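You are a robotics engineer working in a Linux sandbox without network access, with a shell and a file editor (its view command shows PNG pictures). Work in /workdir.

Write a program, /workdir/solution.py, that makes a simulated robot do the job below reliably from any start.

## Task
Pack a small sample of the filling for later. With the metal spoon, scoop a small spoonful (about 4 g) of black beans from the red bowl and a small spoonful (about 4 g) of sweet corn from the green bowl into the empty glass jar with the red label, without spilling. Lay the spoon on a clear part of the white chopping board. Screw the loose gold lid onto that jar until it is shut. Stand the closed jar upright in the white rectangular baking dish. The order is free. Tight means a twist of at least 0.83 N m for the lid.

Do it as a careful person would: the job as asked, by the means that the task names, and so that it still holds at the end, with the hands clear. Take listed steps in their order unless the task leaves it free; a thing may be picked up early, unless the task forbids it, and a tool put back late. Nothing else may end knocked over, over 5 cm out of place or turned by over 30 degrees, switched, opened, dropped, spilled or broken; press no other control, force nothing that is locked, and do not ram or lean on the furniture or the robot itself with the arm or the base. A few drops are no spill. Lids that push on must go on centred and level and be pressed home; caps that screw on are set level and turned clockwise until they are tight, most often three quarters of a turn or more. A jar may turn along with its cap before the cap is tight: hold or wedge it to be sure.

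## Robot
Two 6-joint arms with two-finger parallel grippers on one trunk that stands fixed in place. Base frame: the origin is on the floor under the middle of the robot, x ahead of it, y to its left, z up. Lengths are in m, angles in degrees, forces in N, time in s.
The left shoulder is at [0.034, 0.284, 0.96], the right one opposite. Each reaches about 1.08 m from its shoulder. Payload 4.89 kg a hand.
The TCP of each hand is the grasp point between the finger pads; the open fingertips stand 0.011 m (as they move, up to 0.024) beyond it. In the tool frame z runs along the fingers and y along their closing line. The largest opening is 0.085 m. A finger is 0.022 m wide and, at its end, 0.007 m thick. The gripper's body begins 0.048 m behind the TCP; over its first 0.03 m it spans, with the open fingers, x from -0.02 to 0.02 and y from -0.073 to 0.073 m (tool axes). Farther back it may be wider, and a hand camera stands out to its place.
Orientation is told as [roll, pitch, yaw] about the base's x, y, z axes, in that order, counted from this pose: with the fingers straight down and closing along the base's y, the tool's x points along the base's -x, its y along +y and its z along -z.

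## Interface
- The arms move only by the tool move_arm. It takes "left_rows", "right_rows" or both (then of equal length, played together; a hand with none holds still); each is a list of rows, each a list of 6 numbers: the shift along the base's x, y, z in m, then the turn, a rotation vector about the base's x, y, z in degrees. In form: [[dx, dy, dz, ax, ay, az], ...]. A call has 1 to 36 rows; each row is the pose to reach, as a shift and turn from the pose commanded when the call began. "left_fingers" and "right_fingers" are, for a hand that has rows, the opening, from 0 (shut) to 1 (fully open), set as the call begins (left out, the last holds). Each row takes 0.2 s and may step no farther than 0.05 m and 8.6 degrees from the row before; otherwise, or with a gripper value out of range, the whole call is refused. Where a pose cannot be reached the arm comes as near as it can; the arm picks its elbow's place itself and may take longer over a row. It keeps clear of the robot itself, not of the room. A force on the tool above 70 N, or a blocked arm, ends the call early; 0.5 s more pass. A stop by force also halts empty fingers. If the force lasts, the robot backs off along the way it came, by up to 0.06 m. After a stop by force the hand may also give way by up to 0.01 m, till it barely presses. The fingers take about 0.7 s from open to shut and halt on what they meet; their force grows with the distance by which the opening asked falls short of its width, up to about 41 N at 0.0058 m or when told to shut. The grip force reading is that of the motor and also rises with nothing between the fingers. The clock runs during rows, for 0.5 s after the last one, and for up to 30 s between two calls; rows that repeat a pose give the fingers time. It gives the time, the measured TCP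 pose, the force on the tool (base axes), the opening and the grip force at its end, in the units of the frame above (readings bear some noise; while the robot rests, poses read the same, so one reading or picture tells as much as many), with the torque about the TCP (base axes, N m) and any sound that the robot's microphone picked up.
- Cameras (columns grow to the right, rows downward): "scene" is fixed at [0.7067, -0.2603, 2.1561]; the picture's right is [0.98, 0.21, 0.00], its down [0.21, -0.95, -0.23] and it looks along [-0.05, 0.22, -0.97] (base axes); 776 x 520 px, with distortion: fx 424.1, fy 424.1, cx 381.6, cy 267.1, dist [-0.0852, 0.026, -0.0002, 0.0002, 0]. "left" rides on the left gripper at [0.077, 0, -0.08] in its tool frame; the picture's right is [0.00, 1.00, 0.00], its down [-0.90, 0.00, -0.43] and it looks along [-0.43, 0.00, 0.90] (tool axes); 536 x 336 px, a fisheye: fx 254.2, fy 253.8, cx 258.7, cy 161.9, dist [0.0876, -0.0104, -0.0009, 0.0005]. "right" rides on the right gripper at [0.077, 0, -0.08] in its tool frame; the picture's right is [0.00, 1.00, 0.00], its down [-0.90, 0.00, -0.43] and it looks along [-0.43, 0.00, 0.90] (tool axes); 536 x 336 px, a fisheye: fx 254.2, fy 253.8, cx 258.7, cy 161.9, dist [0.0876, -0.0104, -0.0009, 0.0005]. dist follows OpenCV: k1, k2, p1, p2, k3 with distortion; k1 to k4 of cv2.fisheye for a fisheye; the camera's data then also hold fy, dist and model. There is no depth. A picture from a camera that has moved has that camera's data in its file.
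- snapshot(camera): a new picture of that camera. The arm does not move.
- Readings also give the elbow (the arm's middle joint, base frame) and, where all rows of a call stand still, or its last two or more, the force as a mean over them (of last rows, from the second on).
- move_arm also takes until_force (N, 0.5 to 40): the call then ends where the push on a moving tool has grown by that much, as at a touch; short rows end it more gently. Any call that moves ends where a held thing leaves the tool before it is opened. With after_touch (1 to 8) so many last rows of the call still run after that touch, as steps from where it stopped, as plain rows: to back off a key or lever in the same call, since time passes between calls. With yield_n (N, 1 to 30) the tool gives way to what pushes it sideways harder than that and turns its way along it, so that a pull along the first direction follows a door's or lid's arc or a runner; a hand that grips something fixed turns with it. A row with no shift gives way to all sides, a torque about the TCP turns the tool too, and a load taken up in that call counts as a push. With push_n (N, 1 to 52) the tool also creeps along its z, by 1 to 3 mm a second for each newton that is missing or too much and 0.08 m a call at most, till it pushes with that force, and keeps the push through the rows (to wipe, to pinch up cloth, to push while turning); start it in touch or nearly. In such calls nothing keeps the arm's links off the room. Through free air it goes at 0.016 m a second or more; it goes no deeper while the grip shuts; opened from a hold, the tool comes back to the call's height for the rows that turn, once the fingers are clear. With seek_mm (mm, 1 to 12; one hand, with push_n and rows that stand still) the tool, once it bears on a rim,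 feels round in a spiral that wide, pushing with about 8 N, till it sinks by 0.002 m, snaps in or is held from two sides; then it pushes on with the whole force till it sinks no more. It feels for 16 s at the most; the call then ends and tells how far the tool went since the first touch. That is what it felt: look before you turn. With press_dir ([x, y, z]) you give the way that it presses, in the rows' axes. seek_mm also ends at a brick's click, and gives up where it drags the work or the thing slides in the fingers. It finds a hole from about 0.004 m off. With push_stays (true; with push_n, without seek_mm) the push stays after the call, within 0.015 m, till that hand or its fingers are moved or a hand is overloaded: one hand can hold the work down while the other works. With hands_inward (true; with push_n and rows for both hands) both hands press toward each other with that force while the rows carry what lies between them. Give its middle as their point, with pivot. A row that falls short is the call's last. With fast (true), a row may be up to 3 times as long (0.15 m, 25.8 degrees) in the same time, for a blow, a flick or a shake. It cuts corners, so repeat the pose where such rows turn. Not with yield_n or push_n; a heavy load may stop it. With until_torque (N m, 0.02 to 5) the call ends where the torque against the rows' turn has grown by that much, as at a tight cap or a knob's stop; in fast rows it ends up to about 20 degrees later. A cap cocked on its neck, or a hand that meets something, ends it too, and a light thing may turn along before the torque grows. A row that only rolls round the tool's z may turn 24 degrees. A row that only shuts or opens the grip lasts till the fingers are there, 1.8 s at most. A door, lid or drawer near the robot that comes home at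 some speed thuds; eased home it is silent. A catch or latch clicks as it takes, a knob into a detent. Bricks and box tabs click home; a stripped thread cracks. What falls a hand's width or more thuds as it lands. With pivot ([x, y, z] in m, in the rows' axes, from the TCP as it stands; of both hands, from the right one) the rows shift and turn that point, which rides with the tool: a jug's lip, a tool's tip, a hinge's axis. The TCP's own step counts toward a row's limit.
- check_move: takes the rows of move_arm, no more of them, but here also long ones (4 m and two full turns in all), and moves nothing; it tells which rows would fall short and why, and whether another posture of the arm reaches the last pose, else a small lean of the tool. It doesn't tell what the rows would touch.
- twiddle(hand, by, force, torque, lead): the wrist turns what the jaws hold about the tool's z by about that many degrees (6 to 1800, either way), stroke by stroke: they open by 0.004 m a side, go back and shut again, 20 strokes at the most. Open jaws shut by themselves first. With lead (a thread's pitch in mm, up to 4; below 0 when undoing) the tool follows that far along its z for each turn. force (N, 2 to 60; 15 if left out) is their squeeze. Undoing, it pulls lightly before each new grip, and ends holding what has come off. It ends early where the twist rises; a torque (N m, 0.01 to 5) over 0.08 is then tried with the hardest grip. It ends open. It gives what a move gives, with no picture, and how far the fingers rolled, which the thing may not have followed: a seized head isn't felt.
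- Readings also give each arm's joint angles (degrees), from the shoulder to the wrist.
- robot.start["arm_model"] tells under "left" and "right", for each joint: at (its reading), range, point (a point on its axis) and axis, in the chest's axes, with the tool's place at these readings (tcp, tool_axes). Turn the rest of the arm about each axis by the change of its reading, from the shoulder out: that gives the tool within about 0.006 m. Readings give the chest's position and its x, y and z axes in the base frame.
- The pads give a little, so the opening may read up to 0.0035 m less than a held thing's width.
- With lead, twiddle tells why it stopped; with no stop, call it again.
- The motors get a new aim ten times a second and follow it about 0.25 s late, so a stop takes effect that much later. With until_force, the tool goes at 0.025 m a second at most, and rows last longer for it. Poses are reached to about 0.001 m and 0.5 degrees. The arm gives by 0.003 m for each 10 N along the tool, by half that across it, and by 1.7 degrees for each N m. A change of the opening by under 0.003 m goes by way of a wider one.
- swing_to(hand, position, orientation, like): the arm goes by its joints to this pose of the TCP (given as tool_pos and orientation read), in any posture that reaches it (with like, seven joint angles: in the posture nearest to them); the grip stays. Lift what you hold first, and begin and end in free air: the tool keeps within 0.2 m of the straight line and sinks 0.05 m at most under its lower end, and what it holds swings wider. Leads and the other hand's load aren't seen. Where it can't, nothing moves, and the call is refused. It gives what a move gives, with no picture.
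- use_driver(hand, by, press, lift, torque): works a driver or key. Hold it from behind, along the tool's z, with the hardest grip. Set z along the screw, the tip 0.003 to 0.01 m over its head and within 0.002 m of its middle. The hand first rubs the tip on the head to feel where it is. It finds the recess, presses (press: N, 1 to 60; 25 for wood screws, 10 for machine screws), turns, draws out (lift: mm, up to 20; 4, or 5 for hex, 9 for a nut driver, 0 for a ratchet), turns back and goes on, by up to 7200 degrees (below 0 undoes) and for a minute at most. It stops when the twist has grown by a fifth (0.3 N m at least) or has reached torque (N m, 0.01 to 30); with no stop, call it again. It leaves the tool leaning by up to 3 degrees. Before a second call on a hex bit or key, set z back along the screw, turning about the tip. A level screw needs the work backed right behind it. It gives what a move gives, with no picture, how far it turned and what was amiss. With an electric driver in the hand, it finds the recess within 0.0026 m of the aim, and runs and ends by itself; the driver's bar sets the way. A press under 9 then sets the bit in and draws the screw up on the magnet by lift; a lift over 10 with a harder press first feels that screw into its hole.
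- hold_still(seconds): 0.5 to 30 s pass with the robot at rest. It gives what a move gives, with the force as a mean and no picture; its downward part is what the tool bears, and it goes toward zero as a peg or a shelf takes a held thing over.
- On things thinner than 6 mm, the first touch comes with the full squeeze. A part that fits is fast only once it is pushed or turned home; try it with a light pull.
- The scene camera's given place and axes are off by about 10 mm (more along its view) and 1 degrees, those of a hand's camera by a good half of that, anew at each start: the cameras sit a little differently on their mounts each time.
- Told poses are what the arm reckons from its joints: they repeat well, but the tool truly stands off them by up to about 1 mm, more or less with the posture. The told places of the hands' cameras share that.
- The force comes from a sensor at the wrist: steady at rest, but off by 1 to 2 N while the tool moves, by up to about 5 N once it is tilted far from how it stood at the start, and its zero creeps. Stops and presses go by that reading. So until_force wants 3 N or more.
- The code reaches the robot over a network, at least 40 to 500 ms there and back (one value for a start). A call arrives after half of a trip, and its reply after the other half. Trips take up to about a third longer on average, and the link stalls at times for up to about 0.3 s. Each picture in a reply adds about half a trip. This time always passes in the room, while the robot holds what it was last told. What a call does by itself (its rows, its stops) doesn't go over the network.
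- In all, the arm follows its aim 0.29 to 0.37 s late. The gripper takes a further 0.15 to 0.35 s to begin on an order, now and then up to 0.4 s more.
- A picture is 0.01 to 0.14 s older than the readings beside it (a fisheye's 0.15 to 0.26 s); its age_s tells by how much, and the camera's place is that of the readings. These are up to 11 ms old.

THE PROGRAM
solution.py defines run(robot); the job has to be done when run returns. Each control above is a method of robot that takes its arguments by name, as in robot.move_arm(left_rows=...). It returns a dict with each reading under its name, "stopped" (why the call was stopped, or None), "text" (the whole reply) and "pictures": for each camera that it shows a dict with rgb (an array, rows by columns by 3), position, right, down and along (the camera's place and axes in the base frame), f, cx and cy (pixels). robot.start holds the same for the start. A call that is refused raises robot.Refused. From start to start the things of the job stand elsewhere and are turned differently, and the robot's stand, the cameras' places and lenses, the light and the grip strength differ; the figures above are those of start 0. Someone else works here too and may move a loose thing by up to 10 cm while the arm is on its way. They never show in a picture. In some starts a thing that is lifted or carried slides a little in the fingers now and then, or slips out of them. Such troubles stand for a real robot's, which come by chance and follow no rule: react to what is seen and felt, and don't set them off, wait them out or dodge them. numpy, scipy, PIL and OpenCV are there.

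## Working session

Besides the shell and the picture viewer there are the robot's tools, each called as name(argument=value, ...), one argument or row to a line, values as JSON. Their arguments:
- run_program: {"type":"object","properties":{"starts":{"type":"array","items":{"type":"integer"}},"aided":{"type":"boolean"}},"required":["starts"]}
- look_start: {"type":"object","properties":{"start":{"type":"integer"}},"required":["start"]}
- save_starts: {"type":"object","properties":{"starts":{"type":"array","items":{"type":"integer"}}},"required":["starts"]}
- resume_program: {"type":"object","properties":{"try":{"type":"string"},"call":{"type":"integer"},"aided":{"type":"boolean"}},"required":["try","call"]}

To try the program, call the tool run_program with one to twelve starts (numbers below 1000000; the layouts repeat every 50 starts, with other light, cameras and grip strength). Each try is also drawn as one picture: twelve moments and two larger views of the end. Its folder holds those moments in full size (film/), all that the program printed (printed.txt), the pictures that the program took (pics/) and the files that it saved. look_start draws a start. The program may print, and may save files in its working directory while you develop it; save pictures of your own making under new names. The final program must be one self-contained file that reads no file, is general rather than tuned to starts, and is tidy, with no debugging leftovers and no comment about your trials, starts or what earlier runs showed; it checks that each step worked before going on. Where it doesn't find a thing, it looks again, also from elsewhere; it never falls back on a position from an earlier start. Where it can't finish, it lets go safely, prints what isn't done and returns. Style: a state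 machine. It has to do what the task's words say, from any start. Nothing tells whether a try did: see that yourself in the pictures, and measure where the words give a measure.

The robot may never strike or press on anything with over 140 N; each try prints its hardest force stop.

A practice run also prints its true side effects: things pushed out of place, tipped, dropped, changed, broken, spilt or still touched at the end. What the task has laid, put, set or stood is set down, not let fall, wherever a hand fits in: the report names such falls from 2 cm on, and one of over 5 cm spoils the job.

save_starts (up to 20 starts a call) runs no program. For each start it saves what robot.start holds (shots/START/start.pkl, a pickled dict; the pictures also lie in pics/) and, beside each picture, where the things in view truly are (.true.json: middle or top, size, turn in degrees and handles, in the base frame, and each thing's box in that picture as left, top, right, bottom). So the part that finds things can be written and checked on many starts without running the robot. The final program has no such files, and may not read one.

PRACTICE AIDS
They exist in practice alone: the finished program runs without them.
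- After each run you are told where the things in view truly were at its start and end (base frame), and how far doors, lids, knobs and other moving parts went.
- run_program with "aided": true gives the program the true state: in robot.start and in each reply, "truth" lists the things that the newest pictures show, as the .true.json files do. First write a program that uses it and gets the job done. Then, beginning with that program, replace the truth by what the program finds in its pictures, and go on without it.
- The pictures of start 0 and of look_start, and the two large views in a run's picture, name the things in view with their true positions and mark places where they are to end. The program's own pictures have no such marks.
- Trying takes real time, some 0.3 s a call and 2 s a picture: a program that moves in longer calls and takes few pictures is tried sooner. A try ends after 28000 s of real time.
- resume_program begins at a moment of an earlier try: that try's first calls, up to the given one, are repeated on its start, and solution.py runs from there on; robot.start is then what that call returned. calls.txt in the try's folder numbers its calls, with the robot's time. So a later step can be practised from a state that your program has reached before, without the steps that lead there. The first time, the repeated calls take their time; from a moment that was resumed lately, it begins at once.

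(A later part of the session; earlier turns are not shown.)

```bash
cd /workdir; cat dev/parts/35_ways.py; sed -n 1,300p dev/parts/40_job.py
```

```text
# ---------------------------------------------------------------- ways of the spoon

SPOONFUL = 4.0
SCATTER = 106           # square mm that a gram of either filling covers in a single layer
SPOON_PICK, LID_PICK = 0.026, 0.0225    # the TCP's height over the thing's foot in a grasp from above
SPOON_GRIP = frame((-0.078, 0.0, 0.003), aim(0, 18)) @ frame((0.0, 0.0, -PAD_MIDDLE))


def spoon_grasp(x=0.0, tilt=0.0, turn=0.0):
    """The tool's pose, in the axes of the lying spoon, that pinches its handle at x, tilted about the handle."""
    handle = np.interp(x, Spoon.edge[:, 0], Spoon.edge[:, 2])
    lift = SPOON_PICK - handle + 0.015 * abs(np.sin(np.radians(tilt)))
    return frame((x, 0.0, handle), attitude(0, 0, tilt)) @ frame(lift * UP, aim(turn, 90))


def jar_grip(yaw, dip, roll=180):
    """The tool's pose, in the jar's axes, that grips its body from the side."""
    return drawn_back(frame((0.082 + 0.0003 * dip) * UP, aim(yaw, dip, roll)), 0.00022 * dip)


def spoon_at(tip, yaw, pitch, roll=0.0):
    return frame(tip, attitude(yaw, pitch, roll)) @ frame(-Spoon.tip)


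def least_pitch(behind, above):
    """The flattest pitch at which the spoon clears a rim that far behind and above its tip."""
    for pitch in np.arange(0.0, 89.0, 0.5):
        along, _, up = attitude(0, pitch) @ np.insert(Spoon.underside, 1, 0, axis=1)[::-1].T
        if np.interp(-behind, along, up) >= above + 0.003 / np.cos(np.radians(pitch)):
            return pitch
    return 89.0


def course(vessel, keys):
    """Fill in a course of the tip (rows: ahead of the axis, height, pitch, roll) so that it clears the rim."""
    keys = np.array([(*key, 0.0)[:4] for key in keys])
    marks = np.r_[0, np.cumsum(np.ceil(np.abs(np.diff(keys, axis=0) / (0.005, 0.005, 5, 10)).max(1)))]
    rows = np.column_stack([np.interp(np.arange(marks[-1] + 1), marks, values) for values in keys.T])
    rows[:, 2] = [max(pitch, least_pitch(ahead + vessel.mouth, vessel.height - z)) for ahead, z, pitch, _ in rows]
    return rows


def spoon_way(vessel, yaw, rows):
    return np.array([spoon_at(vessel.place + ahead * heading(yaw) + z * UP, yaw, pitch, roll)
                     for ahead, z, pitch, roll in rows])


def showing(bowl):
    """Where the spoon is held up to the cameras."""
    return 0.0, bowl.height + 0.06, 10


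def scooping(bowl):
    """Dip the tip into the filling, push it to the far wall and lift it along the wall."""
    level, wall, bottom = bowl.level, bowl.mouth - 0.0085, bowl.level - bowl.depth
    return course(bowl, [showing(bowl), (-0.01, level + 0.03, 45), (-0.016, level + 0.012, 52), (-0.003, bottom, 52),
                         (0.012, bottom, 38), (wall - 0.02, bottom, 25), (wall - 0.005, bottom + 0.003, 20),
                         (wall - 0.002, level + 0.004, 15), (wall, level + 0.014, 10), (wall, bowl.height + 0.002, 5),
                         (wall - 0.01, bowl.height + 0.025, 5), showing(bowl)])


def emptying(bowl, winding):
    """Roll the spoon over, low in the bowl, so that its load falls back."""
    low = (0.02, bowl.level + 0.024, 35)
    return course(bowl, [showing(bowl), low, (*low, -80 * winding), (0.01, bowl.height + 0.02, 25, -30 * winding),
                         showing(bowl)])


def pouring(jar):
    """From just short of the jar, put the tip into its mouth and tip the spoon."""
    keys = [(-0.025, 0.04, 10), (0.012, 0.027, 15), (0.012, 0.006, 25), (0.012, -0.005, 38), (0.008, -0.013, 50),
            (0.008, -0.018, 62), (0.008, -0.018, 68)]
    return course(jar, [(ahead, jar.height + z, pitch) for ahead, z, pitch in keys])


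def clear_places(board, view):
    """Poses in which the spoon lies on bare board, each with its distance from all else."""
    chart = Chart((-0.16, -0.136), (0.16, 0.136), 0.002)
    rgb, seen = view.sample(placed(board.pose, chart.points(board.height)))
    bare = seen & (rgb[..., 2] > 0.6 * np.median(rgb[seen][:, 2]))
    free = chart.step * ndimage.distance_transform_edt(np.pad(bare, 1))[1:-1, 1:-1]
    outline = np.concatenate(mirrored(Spoon.edge, (1, -1, 1)))
    for x, y, yaw in itertools.product(np.arange(-0.12, 0.121, 0.015), np.arange(-0.1, 0.101, 0.0125), range(0, 360, 15)):
        pose = frame((x, y, board.height), attitude(yaw))
        margin = ndimage.map_coordinates(free, chart.cell(placed(pose, outline)).T, order=0).min()
        if margin > 0.008:
            yield board.pose @ pose, margin


def laying(hold, rest, pitch):
    """The tool's way to lay the spoon: its bowl is set down first, then the handle turns down between the pads."""
    rocked = [rest @ frame(Spoon.hub, attitude(0, angle)) @ frame(-Spoon.hub) @ np.linalg.inv(hold) @ frame(PAD_MIDDLE * UP)
              for angle in np.linspace(pitch, 7, 4)]
    way = [drawn_back(frame(spot(pads), rocked[0][:3, :3]), PAD_MIDDLE) for pads in rocked]
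    return [raised(way[0], 0.05), *way]


def over_jar(place, yaw, height):
    """The tool's pose that holds the lid's lower edge that high over the rim of a jar at this place."""
    return frame(place + (Jar.height + LID_PICK + height) * UP, aim(yaw, 90))


def disk(cells):
    return cv2.getStructuringElement(cv2.MORPH_ELLIPSE, (cells, cells))


def load_mask(spoon_pose, view, filling):
    """A chart of the spoon's bowl, and where on it the filling lies; reflections in its back part are left out."""
    chart = Chart((0.03, -0.026), (0.102, 0.026), 0.0005)
    points = chart.points(0.013)
    rim = np.concatenate([Spoon.edge[10:], (Spoon.edge[10:] * (1, -1, 1))[::-1]])
    inside = cv2.fillPoly(np.zeros(chart.shape, np.uint8), [np.round(chart.cell(rim)[:, ::-1]).astype(np.int32)], 1) > 0
    if filling == "black":
        light = view.sample(placed(spoon_pose, points))[0][..., :2].mean(2) + 6
        covered = light < 0.6 * np.median(light[inside & (points[..., 0] < 0.06)])
    else:
        covered = view.sample(placed(spoon_pose, points), view.tints[filling])[0] > 0.5
    covered = ndimage.binary_opening(ndimage.binary_closing(covered, disk(7)) & inside, disk(7))
    return chart, ndimage.binary_propagation(covered & (points[..., 0] > 0.07), mask=covered)


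def load_on(spoon_pose, view, filling):
    """The area of the spoon's bowl that the filling covers, in square mm."""
    chart, covered = load_mask(spoon_pose, view, filling)
    return float(covered.sum() * (1000 * chart.step) ** 2)


def mass_in(jar, view, filling):
    """The mass of a filling that lies scattered on the jar's floor, as seen through its mouth."""
    chart = Chart.around((0.0, 0.0), 0.04, 0.0005)
    points = chart.points(0.008)
    inside = np.linalg.norm(points[..., :2], axis=2) < 0.034
    red, green, blue = np.moveaxis(np.log(view.sample(placed(jar.pose, points))[0] + 6), 2, 0)
    if filling == "black":
        covered = red < np.minimum(cv2.morphologyEx(red, cv2.MORPH_CLOSE, disk(31)) - 0.42, np.median(red[inside]) - 0.25)
    else:
        yellowness = green - blue - 0.5 * (red - green)
        covered = yellowness > np.percentile(yellowness[inside], 35) + 0.15
    covered = ndimage.binary_opening(ndimage.binary_closing(covered, disk(5)) & inside, disk(7))
    return float(covered.sum() * (1000 * chart.step) ** 2 / SCATTER)
# ---------------------------------------------------------------- the job

USUAL_COUNTER = 0.9
# Where the left hand looks at the counter from: x, y, height, yaw, dip.  The right hand mirrors it.
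TOUR = [(0.58, 0.42, 0.33, 180, 90), (0.62, 0.36, 0.27, 270, 60), (0.78, 0.32, 0.31, 290, 55),
        (0.62, 0.24, 0.27, 80, 72)]
HOVER = 0.07                            # height of the last look before a grasp from above
SPOON_GAP, NARROW_GAP, LID_GAP = 0.036, 0.024, 0.076    # how far the fingers are open before such grasps
# Grasps from above in the thing's axes, the best first.  The cramped ones only serve to shift the spoon.
SPOON_GRASPS = [spoon_grasp(x, 0, turn) for x in (0.0, 0.014) for turn in (0, -6, 6, -12, 12)]
CRAMPED_GRASPS = [spoon_grasp(x, side * tilt, turn) for x, tilt in ((0, 0), (0.02, 0), (-0.025, 0), (0, 14), (0.02, 14),
                                                                   (-0.025, 12), (-0.05, 0), (0, 27), (0.02, 27))
                  for side in (1, -1) for turn in (0, 180, 15, -15, 165, 195)]
LID_GRASPS = [frame(LID_PICK * UP, aim(180 + turn, 90)) for turn in sorted(range(-180, 180, 15), key=abs)]
# Where the left camera watches the spoon from: a factor on the distance, elevation, offside of the fingers.
POSTS = [(1.0, 56, 18), (1.2, 56, 8), (1.2, 72, 18), (1.5, 60, 8)]
SEATED, CLOSED = 0.005, 0.009           # how far the lid is over the rim once it sits on the neck, and when shut
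TIGHT = 1.05                            # N m: the twist to which the lid is turned
PATIENCE = 10                           # how often any one state may be entered
STEPS = ("beans in the jar", "corn in the jar", "spoon on the board", "lid tight", "jar in the dish")


class Job:
    """The state machine.  Each state is a method that does and checks one step and returns the next state."""

    def __init__(self, robot):
        self.link, self.room = Link(robot), Room(USUAL_COUNTER)
        self.left, self.right = self.arms = [Arm(self.link, name, self.room) for name in ("left", "right")]
        self.left.partner, self.right.partner = self.right, self.left
        self.bare = None                # places at which the counter was seen to be bare
        self.to_scoop = [self.room.beans, self.room.corn]
        self.shifting = False           # the spoon has been taken up only to be laid elsewhere
        self.spoonful = False           # the spoon holds what the jar lacks
        self.lid_turn = None            # how far the lid has been turned since it was set on the neck
        self.done = set()
        self.trouble, self.astray = None, set()

    def run(self, state):
        visits = collections.Counter()
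        while state:
            visits[state] += 1
            try:
                state = state() if visits[state] <= PATIENCE else self.give_up()
            except Trouble as trouble:
                print(f"{state.__name__}: {trouble}")
                self.trouble, state = trouble, self.recover

    def next_step(self):
        """The state that goes on from how things stand."""
        spoon, jar = self.room.spoon, self.room.jar
        if self.bare is None:
            return self.survey
        if "lid tight" in self.done:
            return self.carry_jar if jar.carrier else self.grip_jar
        if jar.carrier and not jar.carrier.grounded:
            return self.move_jar
        if "spoon on the board" in self.done:
            if not jar.carrier:
                return self.hold_jar
            return self.tighten if self.lid_turn is not None else self.set_lid if self.right.held else self.pick_lid
        if not spoon.carrier:
            return self.pick_spoon
        if self.shifting or spoon.carrier is self.left:
            return self.shift_spoon if self.shifting else self.pass_spoon
        return self.lay_spoon if not self.to_scoop else self.pour if self.spoonful else self.scoop

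    # -- looking

    def tour(self, shift=(0.0, 0.0, 0.0), turn=0.0):
        """Pictures of the whole counter, from the hands that are free."""
        views = []
        for (x, y, height, yaw, dip), arm in itertools.product(TOUR, self.arms):
            place = np.array([x, arm.side * y, self.room.counter + height]) + shift
            with contextlib.suppress(OutOfReach):
                if not arm.held:
                    arm.go(frame(place, aim(arm.side * (yaw + turn), dip)))
                    views.append(arm.look())
        return views

    def view_from(self, arm, target, distance, elevation, offside=15.0):
        """A picture of the target from about that far and high."""
        for stretch, tilt in ((1.0, 0), (1.0, 12), (1.0, -12), (1.3, 0), (1.3, 12), (1.3, -15), (1.6, -20)):
            poses = arm.viewpoints(target, stretch * distance, min(elevation + tilt, 90), offside)
            for k in arm.ranked([[pose] for pose in poses], need=0.012, beside=arm.fixed_beside())[:3]:
                with contextlib.suppress(OutOfReach):
                    arm.go(poses[k])
                    return arm.look()
        raise OutOfReach(f"the {arm.name} hand finds no place to look from")

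    def locate(self, thing, views, chart, ruled_out=()):
        """Find the thing in the views; tells whether it was seen."""
        room = self.room
        may_touch = (thing, room.board, room.dish) if thing.handled else (thing,)

        def allowed(pose):
            return room.footroom(spot(pose), may_touch) > 0 and all(apart(spot(pose), place) > 0.03 for place in ruled_out)

        def standing(pose, reach):
            yaw = bearing(pose[:3, 0]) if len(thing.yaws) > 1 else 0.0
            return settled(thing, frame(at_height(spot(pose), room.ground(thing, spot(pose))), attitude(yaw)), views, reach)

        pose, score = find(thing, views, chart, room.counter, allowed)
        fits = [standing(pose, 0.009 * thing.handled)] if score else []
        fits += [standing(thing.rest, 0.0)] if thing.rest is not None and not ruled_out else []
        pose, score = max(fits, key=lambda fit: fit[1], default=(None, 0.0))
        if score >= thing.plain:
            thing.rest = pose
        return score >= thing.plain

    def sight(self, thing, views):
        """Find the thing again near its last place; tells how far it has moved."""
        before = thing.place
        if not self.locate(thing, views, Chart.around(before, 0.13, 0.0025)):
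            raise Lost(thing, "is not to be seen at its place")
        return apart(before, thing.place)

    def search(self, thing):
        """Look for a thing round its last place, then all over the counter from ever other sides; tells if it is seen."""
        if thing.rest is not None:
            thing.rest = frame(at_height(thing.place, self.room.ground(thing, thing.place)), attitude(thing.yaw))
            views = []
            for arm, elevation in itertools.product(self.arms, (70, 50)):
                with contextlib.suppress(OutOfReach):
                    if not arm.held:
                        views.append(self.view_from(arm, thing.place + thing.height / 2 * UP, 0.34, elevation))
                        if self.locate(thing, views, Chart.around(thing.place, 0.2, 0.0025)):
                            return True
            if views:
                thing.ruled_out.append(thing.place)
        for shift, turn in (((0.0, 0.0, 0.0), 0), ((0.05, 0.08, -0.02), 25), ((-0.03, -0.08, 0.0), -25)):
            views = self.tour(shift, turn)
            if views and self.locate(thing, views, WORK_AREA, thing.ruled_out):
                return True
        print(f"the {thing.name} is nowhere to be seen")
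        return False

    def refit(self, thing, views):
        """Find how a thing sits in the hand."""
        pose, score = in_hand(thing, views)
        if score < 0.5:
            raise Trouble(f"the {thing.name} is not to be seen in the hand")
        thing.carrier.hold = np.linalg.inv(thing.carrier.pose) @ pose

    def survey(self):
        """Look the counter over, calibrate the cameras on it and find the things."""
        room = self.room
        views = [arm.look() for arm in self.arms] + self.tour()
        errors, room.counter, bare = calibrate(views, room.counter)
        for arm in self.arms:
            arm.mount_error = errors[arm.name]
        unseen = [thing for thing in room.things if not self.locate(thing, views, WORK_AREA)]
        self.bare = bare
        return self.pick_spoon if all(map(self.search, unseen)) else self.give_up

    # -- taking and setting down

    def pick_way(self, arm, thing, grasps, gap, pose=None):
        """Where the hand hovers over a thing (at this pose) and where it nearly grasps it."""
        grasps = (thing.pose if pose is None else pose) @ np.array(grasps)
        return arm.best([[drawn_back(grasp, HOVER), drawn_back(grasp, 0.008)] for grasp in grasps],
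                        list(np.linspace(0.0, 0.02, len(grasps))), gap=gap, laden=False, ignore=(thing,),
                        beside=None if pose is not None else arm.fixed_beside())

    def can_pick(self, *how):
        with contextlib.suppress(OutOfReach):
            return bool(self.pick_way(*how))

    def pick(self, arm, thing, grasps, gap, widths):
        """Take a thing from above, after a last look from just over it."""
        for _ in range(4):
            before, above = thing.pose, self.pick_way(arm, thing, grasps, gap)[0]
            arm.go(above, gap=gap)
            self.sight(thing, [arm.look()])
            lengths, turns = strides([before, thing.pose])
            if lengths[0] < 0.008 and turns[0] < 8:
                break
        else:
            raise Trouble(f"the {thing.name} does not stay in place")
        grasp = thing.pose @ np.linalg.inv(before) @ drawn_back(above, -HOVER)
        arm.follow([drawn_back(grasp, 0.03)], STEADY)
        if arm.follow([grasp], GENTLE, until_force=7) and arm.pose[2, 3] > grasp[2, 3] + 0.004:
            raise Lost(thing, "or something else is under a finger")
        arm.grip(0.0)
        if not widths[0] < arm.gap < widths[1]:
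            raise Lost(thing, "is not squarely between the fingers")
        arm.take(thing)
        arm.follow([drawn_back(grasp, 0.03)], GENTLE)

    def set_down(self, arm, rests):
        """Lower what the hand holds until it stands in one of these poses (the first is the best), and let go."""
        ways = [[raised(pose, 0.02)] for pose in arm.carrying(rests)]
        above = arm.best(ways, list(np.linspace(0.0, 0.01, len(ways))), beside=arm.fixed_beside())[0]
        arm.go(above, STEADY)
        self.lower(arm, 0.02)

    def lower(self, arm, drop):
        """Lower what the hand holds by about that much, until it stands, and let go."""
        if not arm.follow([raised(arm.pose, -drop - 0.008)], CREEP, until_force=4):
            raise Trouble(f"the {arm.held.name} meets no ground")
        arm.let_go(arm.gap + 0.02, 0.09 if arm.held is self.room.jar else HOVER)

    def free_places(self, thing, room_needed):
        """Places of bare counter with that much room round them, those nearest to the thing first."""
        places = np.unique(np.round(self.bare[:, :2] / 0.025), axis=0) * 0.025
        places = [at_height(place, self.room.counter) for place in sorted(places, key=lambda place: apart(place, thing.place))]
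        return (place for place in places if place[0] > self.bare[:, 0].min() + room_needed / 2
                and self.room.footroom(place, (thing,)) > room_needed)

    # -- the spoon

    def pick_spoon(self):
        spoon = self.room.spoon
        self.shifting = spoon.level_only = self.spoonful = False
        if not self.can_pick(self.left, spoon, SPOON_GRASPS, SPOON_GAP):
            return self.shift_spoon
        self.pick(self.left, spoon, SPOON_GRASPS, SPOON_GAP, (0.004, 0.013))
        self.left.hold = np.linalg.inv(frame((-self.left.hold[0, 3], 0.0, SPOON_PICK), aim(0, 90)))
        return self.pass_spoon

    def spoon_rests(self):
        """Poses on free counter from which the left hand can take the spoon, the nearest first."""
        spoon = self.room.spoon
        rests = (frame(place, attitude(spoon.yaw + turn)) for place in itertools.islice(self.free_places(spoon, 0.07), 0, None, 2)
                 for turn in (0, -40, 40, -80, 80))
        return list(itertools.islice(
            (rest for rest in rests if self.room.footroom(placed(rest, Spoon.edge), (spoon,)) > 0.03
             and placed(rest, Spoon.edge)[:, 0].min() > self.bare[:, 0].min()
             and self.can_pick(self.left, spoon, SPOON_GRASPS[:1], 2 * SPOON_GAP, rest)), 60))

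    def shift_spoon(self):
        """The spoon lies where the left hand cannot take it well: either hand lays it in the open."""
        spoon, self.shifting = self.room.spoon, True
        if not spoon.carrier:
            arm = self.left if self.can_pick(self.left, spoon, CRAMPED_GRASPS, NARROW_GAP) else self.right
            self.pick(arm, spoon, CRAMPED_GRASPS, NARROW_GAP, (0.003, 0.015))
        self.set_down(spoon.carrier, self.spoon_rests())
        return self.pick_spoon

    def pass_spoon(self):
        """The left hand offers the handle, low over free counter, and the right hand takes it by its end."""
        room, giver, taker = self.room, self.left, self.right
        offers = [frame((x, y, room.counter + height), attitude(yaw, 15)) for height in (0.1, 0.16, 0.22)
                  for x in (0.55, 0.62, 0.69) for y in (0.0, 0.1, 0.2, 0.3, 0.4, 0.5) for yaw in (70, 95)]
        offers = [offers[k] for k in giver.ranked([[giver.carrying(offer)] for offer in offers], need=0.02)]
        risks = [0.1 * offer[2, 3] + 0.01 * apart(spot(offer), room.spoon.place)
                 - 0.3 * min(room.footroom(placed(offer, Spoon.edge)), 0.05) for offer in offers]
        _, grip = taker.best([[drawn_back(offer @ SPOON_GRIP, 0.05), offer @ SPOON_GRIP] for offer in offers], risks,
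                             need=0.015, gap=0.04)
        giver.go(giver.carrying(grip @ np.linalg.inv(SPOON_GRIP)))
        taker.go(drawn_back(room.spoon.pose @ SPOON_GRIP, 0.05), gap=0.04)
        self.refit(room.spoon, [giver.look(), taker.look()])
        grip = room.spoon.pose @ SPOON_GRIP
        taker.follow([drawn_back(grip, 0.04), grip], (0.012, 4.0))
        taker.grip(0.0)
        if not 0.007 < taker.gap < 0.016:
            raise Trouble("the right hand has missed the spoon's handle")
        taker.take(room.spoon)
        giver.let_go(WIDEST_GAP, HOVER)
        return self.next_step()

    def approaches(self, vessel, rows, winding, shift=(0.0, 0.0, 0.0)):
        """The yaws, each with the tool's way, at which the spoon can run a course; the best first."""
        arm, yaws = self.right, range(-90, 181, 10)
        ways = [arm.carrying(shifted(spoon_way(vessel, yaw, rows[::2]), shift)) for yaw in yaws]
        return [(yaws[k], ways[k]) for k in arm.ranked(ways, ignore=(vessel,), need=0.008)
                if arm.winding(ways[k][0]) == winding]

    def windings(self, place, choice=1):
        """The wrist's windings in which the spoon has that much choice of ways into a jar at this place."""
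        arm, jar = self.right, self.room.jar
        windings = arm.winding(arm.pose) * np.array([1] if self.room.spoon.level_only else [1, -1])
        return [winding for winding in windings if len(self.approaches(jar, pouring(jar), winding, place - jar.place)) >= choice]

    def take_stations(self, approaches, target, distance):
        """Bring the spoon to the start of a course, and the left camera to where it watches; gives the yaw.

        If it can, the left hand takes a post at which it may stay during the course.
        """
        sides = ((0, -20, 20, -40, 40), (-60, 60, -80, 80, -100, 100))
        for stays, (stretch, *angles), offsets, (yaw, way) in itertools.product((True, False), POSTS, sides, approaches):
            posts = self.left.viewpoints(placed(way[0] @ self.right.hold, [target])[0], stretch * distance, *angles,
                                         [yaw + 180 + offset for offset in offsets])
            swept = self.right.balls(way[::2] if stays else way[:1]).reshape(-1, 4)
            for k in self.left.ranked([[post] for post in posts], [0.0004 * abs(offset) for offset in offsets],
                                      need=0.002, beside=swept)[:1]:
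                with contextlib.suppress(OutOfReach):
                    self.right.go(way[0], STEADY if self.room.spoon.level_only else BRISK)
                    self.left.go(posts[k])
                    return yaw
        raise OutOfReach("the spoon finds no way in")

    def run_course(self, vessel, yaw, rows, *paces):
        """Take the spoon along a course, and at a second pace back again; the left hand makes way if it has to."""
        post, way = self.left.pose, self.right.carrying(spoon_way(vessel, yaw, rows))
        swept = self.right.balls(way[::3]).reshape(-1, 4)
        in_the_way = gaps_between(self.left.balls()[0], swept) < 0.003
        if in_the_way:
            self.left.rest(swept)
        for pace, sense in zip(paces, (1, -1)):
            self.right.follow(way[::sense], pace)
```

```bash
cd /workdir; sed -n 300,650p dev/parts/40_job.py
```

```text
            self.right.follow(way[::sense], pace)
        if in_the_way:
            self.left.go(post)

    def inspect(self, vessel):
        """Look at the spoon and at the vessel below it; gives the load and how far the vessel has moved."""
        views = [self.left.look(), self.right.look()]
        self.refit(self.room.spoon, views)
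        return self.to_scoop[0].weigh(self.room.spoon.pose, views[0]), self.sight(vessel, views)

    def scoop(self):
        """Scoop until the spoon holds what the jar lacks; a load that is too large goes back."""
        bowl, jar, spoon, arm = self.to_scoop[0], self.room.jar, self.room.spoon, self.right
        windings = self.windings(jar.place, 2)
        approaches = [approach for winding in windings for approach in
                      self.approaches(bowl, np.concatenate([scooping(bowl), emptying(bowl, winding)]), winding)]
        if not approaches and len(windings) < 2 - spoon.level_only:
            return self.move_jar
        yaw = self.take_stations(approaches, (0.07, 0.0, 0.012), 0.14)
        _, moved = self.inspect(bowl)
        for attempt in range(10):
            if moved > 0.015:
                return self.scoop
            spoon.level_only = True
            self.run_course(bowl, yaw, scooping(bowl), SCOOPING)
            load, moved = self.inspect(bowl)
            excess = bowl.given + load - SPOONFUL
            if load > 0.2 and abs(excess - 0.1) < 0.8 + 0.08 * attempt:
                self.spoonful = True
                return self.pour
            bowl.depth = float(np.clip(bowl.depth - 0.0007 * np.clip(excess, -4, 4), -0.004, 0.016))
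            if excess > 0 and moved < 0.015:
                self.run_course(bowl, yaw, emptying(bowl, arm.winding(arm.pose)), STEADY)
        raise Trouble(f"no spoonful of the right size comes out of the {bowl.name}")

    def pour(self):
        """Tip the spoon into the jar's mouth until it is seen to be empty, and see what has arrived."""
        bowl, jar, spoon, arm = self.to_scoop[0], self.room.jar, self.room.spoon, self.right
        if not self.windings(jar.place):
            return self.move_jar
        yaw = self.take_stations(self.approaches(jar, pouring(jar), arm.winding(arm.pose)), (0.085, 0.0, 0.0), 0.165)
        load, moved = self.inspect(jar)
        if moved > 0.015:
            return self.pour
        for _ in range(2):
            self.run_course(jar, yaw, pouring(jar), GENTLE, STEADY)
            left_over, moved = self.inspect(jar)
            if left_over < 0.4 or moved > 0.015:
                break
        bowl.poured += max(load - left_over, 0.0)
        bowl.given = bowl.poured
        spoon.level_only = self.spoonful = False
        ways = [[pose] for distance, offside in ((0.13, 22), (0.15, 10))
                for pose in self.left.viewpoints(jar.place + jar.height * UP, distance, 90, offside)]
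        with contextlib.suppress(OutOfReach):
            self.left.go(self.left.best(ways, need=0.01, beside=arm.balls()[0])[0])
            bowl.given = np.sqrt(bowl.poured * mass_in(jar, self.left.look(), bowl.filling))
        if bowl.given > SPOONFUL - 1.1:
            self.done.add(STEPS[0] if bowl is self.room.beans else STEPS[1])
            self.to_scoop.pop(0)
        return self.next_step()

    def spoon_lay_way(self, places):
        """The best of these places (pose, margin) for the spoon, and the right hand's way to lay it there."""
        options = [(rest, margin, pitch) for rest, margin in places for pitch in (14, 22, 30)]
        ways = [laying(self.right.hold, rest, pitch) for rest, _, pitch in options]
        for k in self.right.ranked([way[:2] + [raised(way[-1], 0.02)] for way in ways],
                                   [0.0003 * pitch - min(margin, 0.03) for _, margin, pitch in options],
                                   need=0.015, laden=False, gap=0.04):
            return options[k][0], ways[k]
        raise OutOfReach("no clear place for the spoon is within reach")

    def release_spoon(self, rest, way):
        self.right.follow([raised(way[1], 0.008)], STEADY)
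        self.right.follow(way[1:], (0.005, 4.0), until_force=8)
        self.right.let_go(0.04, 0.05)
        self.room.spoon.rest = rest

    def lay_spoon(self):
        """Lay the spoon where the board is bare, and see that it lies there."""
        board, spoon, arm = self.room.board, self.room.spoon, self.right
        view = self.view_from(self.left, board.place, 0.4, 58)
        self.sight(board, [view])
        self.left.rest()
        places = sorted(clear_places(board, view), key=lambda place: apart(spot(place[0]), arm.base) - 10 * place[1])
        rest, way = self.spoon_lay_way(places[:150])
        arm.go(way[0])
        views = [self.view_from(self.left, board.place, 0.4, 58), arm.look()]
        if self.sight(board, views[:1]) > 0.01:
            return self.lay_spoon
        self.refit(spoon, views)
        self.release_spoon(*self.spoon_lay_way([(rest, 0.0)]))
        arm.grip(WIDEST_GAP)
        if self.sight(spoon, [self.left.look(), self.view_from(arm, spoon.place, 0.24, 65)]) > 0.02:
            return self.pick_spoon
        self.done.add("spoon on the board")
        return self.next_step()

    # -- the jar

    def side_grips(self, place, dip, roll=180):
        """Ways in which a hand closes in on the side of a jar at this place; unrolled, its camera is on top."""
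        grips = [shifted(jar_grip(yaw, dip, roll), place) for yaw in range(-180, 180, 10)]
        return [[drawn_back(grip, distance) for distance in (0.085, 0.055, 0.025, 0.0)] for grip in grips]

    def seize_jar(self, arm, way):
        """Close in on the jar by this way, steering by the hand's camera, and grip it."""
        jar, before = self.room.jar, self.room.jar.place
        arm.go(way[0], gap=WIDEST_GAP)
        for pose in (way[1], way[-1]):
            (ahead, aside, _), facing, score = close_up(jar, arm.look())
            if score < 0.55 or abs(ahead) > 0.015 or abs(aside) > 0.01:
                raise Lost(jar, "is not in front of the hand")
            jar.rest = shifted(jar.rest, facing @ (0.4 * ahead, aside, 0.0))
            arm.follow([shifted(pose, jar.place - before)], (0.012, 4.0))
        arm.grip(0.0)
        if not jar.girth < arm.gap < 0.08:
            raise Lost(jar, "is not between the fingers")
        arm.take(jar)

    def jar_ways(self, start, hold, places):
        """Ways that bring the jar, held like this, over the rims to these places; and a penalty for each."""
        ways = []
        for place, yaw in itertools.product(places, range(0, 360, 10)):
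            down = frame(place, attitude(yaw)) @ np.linalg.inv(hold)
            above = raised(down, Dish.height + 0.02)
            ways.append([*between([raised(start, above[2, 3] - start[2, 3]), above], [0, 1], np.linspace(0, 1, 10)), down])
        return ways, list(np.repeat(np.linspace(0.0, 0.009, len(places)), 36))

    def take_jar(self, places, dips):
        """Take the jar with a free hand, so that it can be stood at one of these places; gives that arm."""
        jar = self.room.jar
        for dip, arm in itertools.product(dips, (arm for arm in self.arms if not arm.held)):
            ways = self.side_grips(jar.place, dip)
            for k in arm.ranked(ways, ignore=(jar,), gap=WIDEST_GAP, need=0.006, beside=arm.fixed_beside()):
                onward, _ = self.jar_ways(ways[k][-1], np.linalg.inv(ways[k][-1]) @ jar.pose, places)
                if any(arm.leeway(way[-2:], ignore=(jar,), gap=0.075).min() > 0.008
                       and arm.leeway(way, ignore=(jar,), gap=0.075).min() > 0.008 and arm.continuous(way) for way in onward):
                    arm.partner.rest()
                    self.seize_jar(arm, ways[k])
                    arm.follow([raised(arm.pose, 0.015)], GENTLE)
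                    return arm
        raise OutOfReach("no hand can carry the jar")

    def stand_jar(self, arm):
        """Lower the jar straight down until it stands, let go, and see where it stands."""
        jar = self.room.jar
        self.lower(arm, jar.place[2] - self.room.ground(jar, jar.place))
        self.sight(jar, [self.view_from(arm, jar.place + 0.1 * UP, 0.3, 50)])

    def move_jar(self):
        """Stand the jar on the nearest free place at which the next step can be done."""
        jar = self.room.jar
        if self.right.held and not jar.carrier:
            self.right.rest()
        if "spoon on the board" in self.done:
            places = filter(self.jar_holds, self.free_places(jar, 0.075))
        else:
            wanted = 2 - self.room.spoon.level_only
            places = (place for place in self.free_places(jar, 0.075) if len(self.windings(place, 3)) == wanted)
        places = list(itertools.islice(places, 0, 16, 2))
        arm = jar.carrier or self.take_jar(places, (20, 35, 50))
        down = arm.best(*self.jar_ways(arm.pose, arm.hold, places), laden=False)[-1]
        arm.go(raised(down, 0.02 + 0.05 * arm.sagging), STEADY)
        self.stand_jar(arm)
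        return self.next_step()

    # -- the lid

    def jar_holds(self, place, fetching=()):
        """Ways to hold a jar at this place with the left hand, clear of the right one as it fetches and turns the lid."""
        jar, capper = self.room.jar, self.right
        turning = [over_jar(place, yaw, -0.01) for yaw in range(60, 301, 30)]
        if not capper.ranked([turning + [over_jar(place, 270, 0.03)]], ignore=(jar,), need=0.012, laden=False):
            return []
        swept = np.concatenate([capper.balls(turning, gap=0.069, laden=False) - (0, 0, 0, 0.012),
                                *(capper.balls([pose], gap=LID_GAP, laden=False) for pose in fetching)]).reshape(-1, 4)
        ways = self.side_grips(place, 20)
        return [ways[k] for k in self.left.ranked(ways, need=0.003, gap=WIDEST_GAP, laden=False, ignore=(jar,), beside=swept)]

    def hold_jar(self):
        """The left hand holds the jar still; if it would then be in the way, the lid is fetched first."""
        jar, lid = self.room.jar, self.room.lid
        loose = self.lid_turn is None and not lid.carrier
        if not self.jar_holds(jar.place) or loose and not self.can_pick(self.right, lid, LID_GRASPS, LID_GAP):
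            return self.move_jar
        ways = self.jar_holds(jar.place, self.pick_way(self.right, lid, LID_GRASPS, LID_GAP) if loose else ())
        if not ways:
            return self.pick_lid
        if lid.carrier:
            self.right.rest()
        self.seize_jar(self.left, ways[0])
        self.left.grounded = True
        return self.next_step()

    def pick_lid(self):
        if self.left.held and not self.can_pick(self.right, self.room.lid, LID_GRASPS, LID_GAP):
            self.left.let_go(WIDEST_GAP, 0.085)
            return self.hold_jar
        self.pick(self.right, self.room.lid, LID_GRASPS, LID_GAP, (0.055, 0.066))
        return self.next_step()

    def set_lid(self):
        """Set the lid on the neck, press it level, and turn it until the thread has it."""
        arm, jar, lid = self.right, self.room.jar, self.room.lid
        arm.go(over_jar(jar.place, 270, 0.03), STEADY)
        on_rim = frame(jar.place + jar.height * UP, lid.pose[:3, :3])
        for width in (5, 10):
            arm.follow(arm.carrying([raised(on_rim, 0.006)]), GENTLE)
            arm.follow(arm.carrying([raised(on_rim, -0.015)]), CREEP, until_force=5)
            arm.send(arm.pose[None], push_n=15, seek_mm=width)
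            seated = SEATED < on_rim[2, 3] - lid.place[2] < 2 * CLOSED
            if seated:
                break
            arm.follow([raised(arm.pose, 0.012)], GENTLE)
        if not seated:
            return self.retake_lid
        arm.grounded, self.lid_turn = True, 0.0
        while self.lid_turn < 180 and not arm.follow(arm.carrying([lid.pose @ frame(axes=attitude(-45))]), (0.01, 8.0),
                                                     push_n=6, until_torque=0.5):
            self.lid_turn += 45
        self.left.hold = np.linalg.inv(self.left.pose) @ shifted(jar.pose, (lid.place - jar.place) * (1, 1, 0))
        arm.part_with_held()
        lid.rest = None
        return self.tighten if self.lid_turn >= 135 else self.undo_lid

    def tighten(self):
        """Turn the lid on, stroke by stroke, until the twist has risen far enough."""
        arm, jar = self.right, self.room.jar
        grasp = over_jar(jar.place, 180, -CLOSED)
        arm.grip(WIDEST_GAP)
        if np.linalg.norm(spot(arm.pose) - spot(grasp)) > 0.008:
            arm.go(raised(grasp, 0.04))
        arm.follow([grasp], (0.008, 8.0))
        arm.follow([grasp], CREEP)
        reply = self.link.call("twiddle", hand=arm.name, by=720, force=40, torque=TIGHT, lead=3)
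        self.lid_turn += abs(reply["fingers rolled"])
        if "asked" not in (reply["stopped"] or ""):
            raise Trouble("the lid does not come tight")
        if self.lid_turn < 170:
            return self.undo_lid
        self.done.add("lid tight")
        arm.let_go(WIDEST_GAP, 0.04)
        arm.rest()
        self.left.let_go(WIDEST_GAP, 0.085)
        return self.grip_jar

    def undo_lid(self):
        """Turn a lid that has jammed on the thread off again."""
        arm, lid = self.right, self.room.lid
        self.link.call("twiddle", hand=arm.name, by=-720, force=40, lead=-3)
        if arm.gap > 0.066:
            raise Trouble("the lid does not come off")
        lid.rest, self.lid_turn = frame(spot(arm.pose) - LID_PICK * UP), None
        arm.take(lid)
        return self.retake_lid

    def retake_lid(self):
        """The lid does not go on as the two are held: let go of both, so as to take them anew."""
        self.right.follow([raised(self.right.pose, 0.03)], GENTLE)
        self.put_aside(self.right)
        self.left.let_go(WIDEST_GAP, 0.085)
        raise Lost(self.room.jar, "does not take the lid")

    # -- the dish

    def dish_places(self):
        offsets = sorted(itertools.product((0, -0.04, 0.04), (0, -0.02, 0.02)), key=np.linalg.norm)
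        return placed(self.room.dish.pose, [(x, y, Dish.floor) for x, y in offsets])

    def see_dish(self, arms):
        """Look at the dish with the first of these arms that can; tells how far it has moved."""
        for arm in arms:
            with contextlib.suppress(OutOfReach):
                return self.sight(self.room.dish, [self.view_from(arm, self.room.dish.place, 0.4, 58)])
        return 0.0

    def grip_jar(self):
        """Take the jar so that the hand will clear the dish's rim."""
        self.see_dish(self.arms)
        self.take_jar(self.dish_places(), (35, 27, 45))
        return self.carry_jar

    def carry_jar(self):
        """Stand the jar in the dish, and see that it stands there."""
        jar, arm = self.room.jar, self.room.jar.carrier
        above = arm.best(*self.jar_ways(arm.pose, arm.hold, self.dish_places()), laden=False)[-2]
        arm.go(raised(above, 0.05 * arm.sagging), STEADY)
        if self.see_dish([arm.partner]) > 0.01:
            arm.partner.rest()
            return self.carry_jar
        self.stand_jar(arm)
        if jar.place[2] < self.room.counter + Dish.floor / 2:
            return self.grip_jar
        self.done.add("jar in the dish")
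        with contextlib.suppress(OutOfReach):
            arm.rest()
        return None

    # -- setbacks

    def put_aside(self, arm):
        """Set down what the hand holds, on the nearest free part of the counter."""
        thing = arm.held
        if thing is not self.room.spoon:
            places = itertools.islice(self.free_places(thing, 0.06), 40)
            self.set_down(arm, [frame(place, attitude(thing.yaw + turn)) for place in places for turn in (0, -45, 45)])
        elif self.shifting or arm is self.left:
            self.set_down(arm, self.spoon_rests())
        else:
            rest, way = self.spoon_lay_way([(rest, 0.0) for rest in self.spoon_rests()])
            arm.go(way[0], STEADY)
            self.release_spoon(rest, way)

    def recover(self):
        """Let go of what stands, back off, and find what has gone astray."""
        jar = self.room.jar
        if isinstance(self.trouble, Lost):
            self.astray.add(self.trouble.thing)
        for arm in (self.right, self.left):
            arm.shunned.append(arm.aimed)
            with contextlib.suppress(OutOfReach):
                if arm.sagging and self.room.footroom(jar.place, (jar,)) > jar.radius:
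                    self.astray.add(jar)
                    self.lower(arm, jar.place[2] - self.room.counter)
                elif arm.held and not arm.grounded:
                    if arm.cramped or arm.sagging:
                        arm.follow([raised(arm.pose, 0.04)], GENTLE)
                elif arm.held is not jar:
                    arm.stand_clear()
        if self.lid_turn is not None:
            self.room.lid.rest = None
        while self.astray:
            if not self.search(self.astray.pop()):
                return self.give_up
        return self.next_step()

    def give_up(self):
        """Put down what the hands hold and tell what is left to do."""
        for arm in (self.right, self.left):
            with contextlib.suppress(Trouble):
                if arm.held and not arm.grounded:
                    self.put_aside(arm)
                arm.stand_clear()
        print("Not done:", ", ".join(step for step in STEPS if step not in self.done))
        return None


def run(robot):
    job = Job(robot)
    job.run(job.survey)
```

```bash
cd /workdir; cat dev/fuzz.py dev/fuzz.sh dev/dry_stubs.py; cat dev/dry.py; cat /tmp/t56.py; cat dev/ed.py
```

```text
"""fuzz.py first last : random layouts, kinematics only"""
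import sys; ARGS=sys.argv[1:]; __name__='fuzz'
exec(open('/workdir/dev/dry.py').read())
ROOM=Room(0.91)
def rim(n,P):
    th=getattr(ROOM,n); return placed(P,Spoon.edge) if n=='spoon' else placed(P,circle(th.radius,0,24)) if hasattr(th,'radius') else placed(P,np.concatenate(mirrored(strokes(th.edge,longest=0.02)[:,0],*QUARTERS)))
def free(T,n,P,margin):
    r=Room(0.91)
    for m,p in T.items():
        if m!=n: getattr(r,m).rest=p@frame((-0.02*(m=='board'),0,0))
    pts=rim(n,P); return r.footroom(np.vstack([pts,spot(P)]))>margin and pts[:,0].min()>T['front']+0.015 if 'front' in T else None
def layout(rng):
    x0,y0=rng.choice([0.5,0.55,0.55,0.6,0.6]),rng.choice([-0.25,-0.25,-0.3,-0.3,-0.3,-0.35])
    T={'lid':frame((x0,y0,0.91)),'board':frame((x0+0.36,y0+0.03,0.91),attitude(-88))}
    def ok(n,P,margin):
        r=Room(0.91)
        for m,p in T.items():
            if m!=n: getattr(r,m).rest=p@frame((-0.02*(m=='board'),0,0))
        pts=rim(n,P); return r.footroom(np.vstack([pts,spot(P)]))>margin and pts[:,0].min()>x0-0.125 and pts[:,0].max()<1.13+0.05*(n in('dish','board'))
    for n,dx,dy in (('dish',(0.27,0.41),(0.42,0.59)),('spoon',(-0.08,0.12),(0.64,0.85)),('beans',(-0.06,0.12),(0.36,0.7)),('corn',(-0.05,0.14),(-0.05,0.21)),('jar',(-0.08,0.16),(0.06,0.46))):
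        for _ in range(300):
            P=frame((x0+rng.uniform(*dx),y0+rng.uniform(*dy),0.91),attitude(rng.uniform(0,360) if n in('dish','spoon') else 0))
            if ok(n,P,0.035): T[n]=P; break
        else: return layout(rng)
    moved=None
    if rng.random()<0.6:
        n=rng.choice(['spoon','spoon','spoon','jar','jar','lid','lid','beans','corn'])
        for _ in range(100):
            P=shifted(T[n],heading(rng.uniform(0,360))*rng.uniform(0.05,0.1))@frame(axes=attitude(rng.uniform(-25,25)*(n=='spoon')))
            if ok(n,P,0.01): T[n]=P; moved=n; break
    return T,moved,x0-0.14
def fuzz(seed,verbose=False):
    global calibrate
    rng=np.random.default_rng(seed); T,moved,front=layout(rng)
    rb=Dry(seed%20); job=Job(rb); job.room.counter=0.91; JOB[:]=[job]; SEEN[0]=0; SEENJ.clear()
    for n,p in T.items(): getattr(job.room,n).rest=p@frame((-0.02*(n=='board'),0,0))
    bare=np.array([(x,y,0.91) for x in np.arange(front+0.02,1.0,0.02) for y in np.arange(-0.5,0.66,0.02)]); bare=bare[[job.room.footroom(p)>0.02 for p in bare]]
    calibrate=lambda *a:({'left':0,'right':0},0.91,bare)
    def refit(thing,views):
        if thing.carrier is job.right and not hasattr(job,'slid'):
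            job.slid=True; pads=frame(PAD_MIDDLE*UP)
            job.right.hold=pads@frame(axes=attitude(0,rng.normal(0,3)))@np.linalg.inv(pads)@job.right.hold@frame((rng.normal(0,0.002),0,0),attitude(0,0,rng.normal(0,4)))
    job.locate=lambda *a,**k: True; job.refit=refit
    state=job.survey; out=[]; fail=None; slow=0
    while state:
        rb.state=state.__name__; t=time.process_time()
        try: state=state()
        except Trouble as e:
            fail=f'{rb.state}: {e}'
            if verbose: traceback.print_exc(limit=-4)
            break
        out.append(rb.state); slow=max(slow,time.process_time()-t)
        if len(out)>25: fail='loop '+' '.join(out[-4:]); break
    odd=[s for s in out if s in('shift_spoon','move_jar','retake_lid')]
    print(seed,'FAIL '+fail if fail else 'ok','| moved',moved,*odd,'| injar',len(SEENJ),'slow %.0f'%slow,('| '+' '.join('%s %.2f %.2f'%(n,*spot(T[n])[:2]) for n in('spoon','beans','corn','jar','lid','dish'))) if fail else '',flush=True)
    return job
if ARGS:
    seeds=range(int(ARGS[1]),int(ARGS[2]),int(ARGS[3])) if ARGS[0]=='range' else map(int,ARGS)
    for s in seeds: fuzz(s,ARGS[0]!='range')
cd /workdir; export OMP_NUM_THREADS=1 OPENBLAS_NUM_THREADS=1
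python3 dev/fuzz.py range $1 $2 2 > /tmp/f1 2>&1 & python3 dev/fuzz.py range $(($1+1)) $2 2 > /tmp/f2 2>&1; wait
cat /tmp/f1 /tmp/f2 > /tmp/f; echo ok $(grep -c " ok " /tmp/f) shift $(grep -c shift_spoon /tmp/f) movejar $(grep -c move_jar /tmp/f) noinjar $(grep " ok " /tmp/f | grep -vc "injar 2") slowest $(grep -o "slow [0-9]*" /tmp/f | sort -k2 -n | tail -1); grep -v " ok " /tmp/f | sort -k3 | cut -c1-250
class _V:
    def sample(s,points):
        rgb=np.full(points.shape,200.0); rgb[(np.abs(points[...,0]-0.965)<0.05)&(np.abs(points[...,1]+0.27)<0.095)]=0; rgb[points[...,1]>-0.105]=0
        return rgb,np.ones(points.shape[:2],bool)
Arm.look=lambda self:_V()
Dry.twiddle=lambda s,**a: dict({**s.r,'fingers rolled':109},text='the twist at the wrist rose to the torque asked for',stopped='the twist at the wrist rose to the torque asked for')
_mv=Dry.move_arm
Dry.move_arm=lambda s,**a: dict(_mv(s,**a),text='')
_print=print
def print(*a,**k):
    if isinstance(a[0],int): _print(*a,**k)
import sys; sys.path.insert(0,'/workdir/dev')
exec(open('/workdir/dev/off.py').read())
import traceback
JOB=[]; TAG=['']; EXPERIMENT={'black':[0.003],'yellow':[0.008]}
class Dry(FakeRobot):
    def move_arm(s,**a):
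        if 'until_force' in a and s.state in('hold_jar','move_jar','shift_spoon','set_lid','carry_jar','lay_spoon'): 
            r=FakeRobot.move_arm(s,**a); s.stops(a); r=dict(s.r,stopped='as much as was asked')
        else: r=FakeRobot.move_arm(s,**a); r['stopped']=None
        for n in('left','right'):
            if a.get(n+'_fingers')==0: r[n+'_finger_gap']=s.r[n+'_finger_gap']={'pick_spoon':0.0076,'shift_spoon':0.0076,'pass_spoon':0.012,'pick_lid':0.061,'set_lid':0.061,'tighten':0.061,'hold_jar':0.075,'grip_jar':0.075,'move_jar':0.075}.get(s.state,0)
        return r
    def stops(s,a):
        for n in('left','right'):
            if n+'_rows' in a and s.state not in('lay_spoon','shift_spoon'): s.r[n+'_tool_pos']=s.r[n+'_tool_pos']+0.008*UP
        return True
def dry(k,rng=None,verbose=False):
    rb=Dry(k); job=Job(rb); T=true_things(k); job.room.counter=0.91; JOB[:]=[job]; SEEN[0]=0
    if rng is not None:
        for _ in range(100):
            n=rng.choice(['jar','lid','spoon','beans','corn']); P=shifted(T[n],heading(rng.uniform(0,360))*rng.uniform(0.04,0.1))
            if P[0,3]>0.45 and all(apart(spot(P),spot(T[m]))>(0.13 if m not in('board','dish') else 0.2) for m in T if m!=n): T[n]=P; break
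    for n,p in T.items(): getattr(job.room,n).rest=p@frame((-0.02*(n=='board'),0,0))
    job.locate=lambda *a,**k: True; job.refit=lambda *a:None
    state=job.survey; out=[]
    while state:
        rb.state=state.__name__; r0=rb.rows; t=time.time()
        try: state=state()
        except Trouble as e: out.append(f'FAIL {rb.state}: {e}'); break
        out.append(f'{rb.state[:9]} {rb.rows-r0}'+(f'({time.time()-t:.0f}s)' if time.time()-t>2.5 else ''))
        if len(out)>30: break
    print(k,' | '.join(out),'injar',len(SEENJ),flush=True); SEENJ.clear(); return job
Arm.look=lambda self:None; Arm.view_of=lambda *a:None
close_up=lambda jar,view:(np.zeros(3),np.eye(3),1.0)
SEEN=[0]
def load_on(p,v,f):
    if JOB[0].link.robot.state=='pour':
        SEEN[0]+=1
        if SEEN[0]%2==0: return 0
    return 620
def mass_in(*a): SEENJ.append(1); return 4.0
SEENJ=[]
calibrate=lambda *a:({'left':0,'right':0},0.91,np.array([(x,y,0.91) for x in np.arange(0.5,0.8,0.02) for y in np.arange(-0.5,0.6,0.02)]))
if os.path.exists('/workdir/dev/dry_stubs.py'): exec(open('/workdir/dev/dry_stubs.py').read())
if __name__=='__main__':
    seed=int(os.environ.get('SEED',0))
    for k in map(int,sys.argv[1:]): dry(k,np.random.default_rng(seed*100+k) if seed else None)
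import sys; A=sys.argv[1:]; sys.argv=sys.argv[:1]
exec(open('/workdir/dev/fuzz.py').read())
def table(job,ves,rows):
    R=job.right; out=[]
    for yaw in range(-90,181,10):
        way=R.carrying(spoon_way(ves,yaw,rows[::2])); j=R.posture(way)[0]; sl=np.minimum(j-JOINT_RANGES[:,0],JOINT_RANGES[:,1]-j).min(0)
        c=job.room.clearance(R.balls(way),(ves,)).min()
        if c>-0.01 and sl.min()>-8: out.append('%d:%+d c%.0f j%d:%.0f%s'%(yaw,R.winding(way[0]),c*1000,sl.argmin(),sl.min(),'' if R.continuous(way) else ' X'))
    _print('   ',ves.name,' | '.join(out))
for s in map(int,A):
    job=fuzz(s); st=job.link.robot.state; L,R=job.arms; room=job.room
    if st in('scoop','pour'):
        _print('   winding',R.winding(R.pose)); b=job.to_scoop[0]; table(job,room.jar,pouring(room.jar)); table(job,b,scooping(b))
    if st in('carry_jar','grip_jar'):
        _print('   L',spot(L.pose),L.posture(L.pose[None])[0].round(),'R',spot(R.pose),R.held)
        poses=L.viewpoints(room.dish.place,0.42,58,15); lw=L.leeway(poses,beside=L.fixed_beside()); _print('   ',(lw*1000).round())
        for k in np.argsort(-lw)[:3]:
            try: L.route(poses[k],R.balls()[0]); _print('    ok',k)
            except OutOfReach: _print('    no route',k,L.posture(poses[k][None])[0].round())
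def sub(f,a,b):
    p='/workdir/dev/parts/'+f; s=open(p).read(); assert s.count(a)==1,(f,a,s.count(a)); open(p,'w').write(s.replace(a,b))
def swap(f,first,last,new):
    """replace from the line that starts with first up to (not including) last"""
    p='/workdir/dev/parts/'+f; s=open(p).read(); assert s.count(first)==1,(first,s.count(first)); i=s.index(first); j=s.index(last,i+1); open(p,'w').write(s[:i]+new+s[j:])
```

```bash
cd /workdir; export OMP_NUM_THREADS=1 OPENBLAS_NUM_THREADS=1; (python3 dev/fuzz.py 11 > /tmp/o11 2>&1 &) ; python3 /tmp/t56.py 86; sleep 5; cat /tmp/o11
```

```text
86 FAIL pour: the spoon finds no way in | moved None | injar 1 slow 0 | spoon 0.59 0.51 beans 0.56 0.20 corn 0.62 -0.10 jar 0.67 0.11 lid 0.60 -0.30 dish 0.89 0.22
   winding 1.0
    jar 20:-1 c97 j2:-3 | 30:-1 c97 j5:-6 | 40:+1 c97 j2:1 | 50:+1 c96 j2:1 | 60:+1 c96 j2:-1 | 70:+1 c96 j2:-6
    corn bowl -70:-1 c-5 j4:1 | -60:-1 c21 j4:-4 | -50:-1 c26 j4:-7 | -30:-1 c26 j4:-7 | -20:-1 c26 j4:-2 | -10:-1 c26 j4:7 | 0:-1 c26 j5:12 | 10:-1 c26 j5:1 | 20:+1 c26 j5:-4 | 30:+1 c26 j5:8 | 40:+1 c26 j2:11 | 50:+1 c26 j2:15 | 60:+1 c26 j4:16 | 70:+1 c26 j4:14 | 80:+1 c26 j4:15 | 90:+1 c26 j4:19 | 100:+1 c26 j4:23 | 110:+1 c26 j4:28 | 120:+1 c26 j2:33 | 130:+1 c26 j2:8
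Traceback (most recent call last):
  File "/workdir/dev/fuzz.py", line 47, in fuzz
    try: state=state()
               ~~~~~^^
  File "/workdir/dev/parts/40_job.py", line 591, in carry_jar
    self.stand_jar(arm)
    ~~~~~~~~~~~~~~^^^^^
  File "/workdir/dev/parts/40_job.py", line 448, in stand_jar
    self.sight(jar, [self.view_from(arm, jar.place + 0.1 * UP, 0.3, 50)])
                     ~~~~~~~~~~~~~~^^^^^^^^^^^^^^^^^^^^^^^^^^^^^^^^^^^^
  File "/workdir/dev/parts/40_job.py", line 88, in view_from
    raise OutOfReach(f"the {arm.name} hand finds no place to look from")
fuzz.OutOfReach: the left hand finds no place to look from
11 FAIL carry_jar: the left hand finds no place to look from | moved None | injar 2 slow 1 | spoon 0.45 0.59 beans 0.51 0.28 corn 0.48 -0.10 jar 0.58 0.01 lid 0.50 -0.25 dish 0.84 0.27
```

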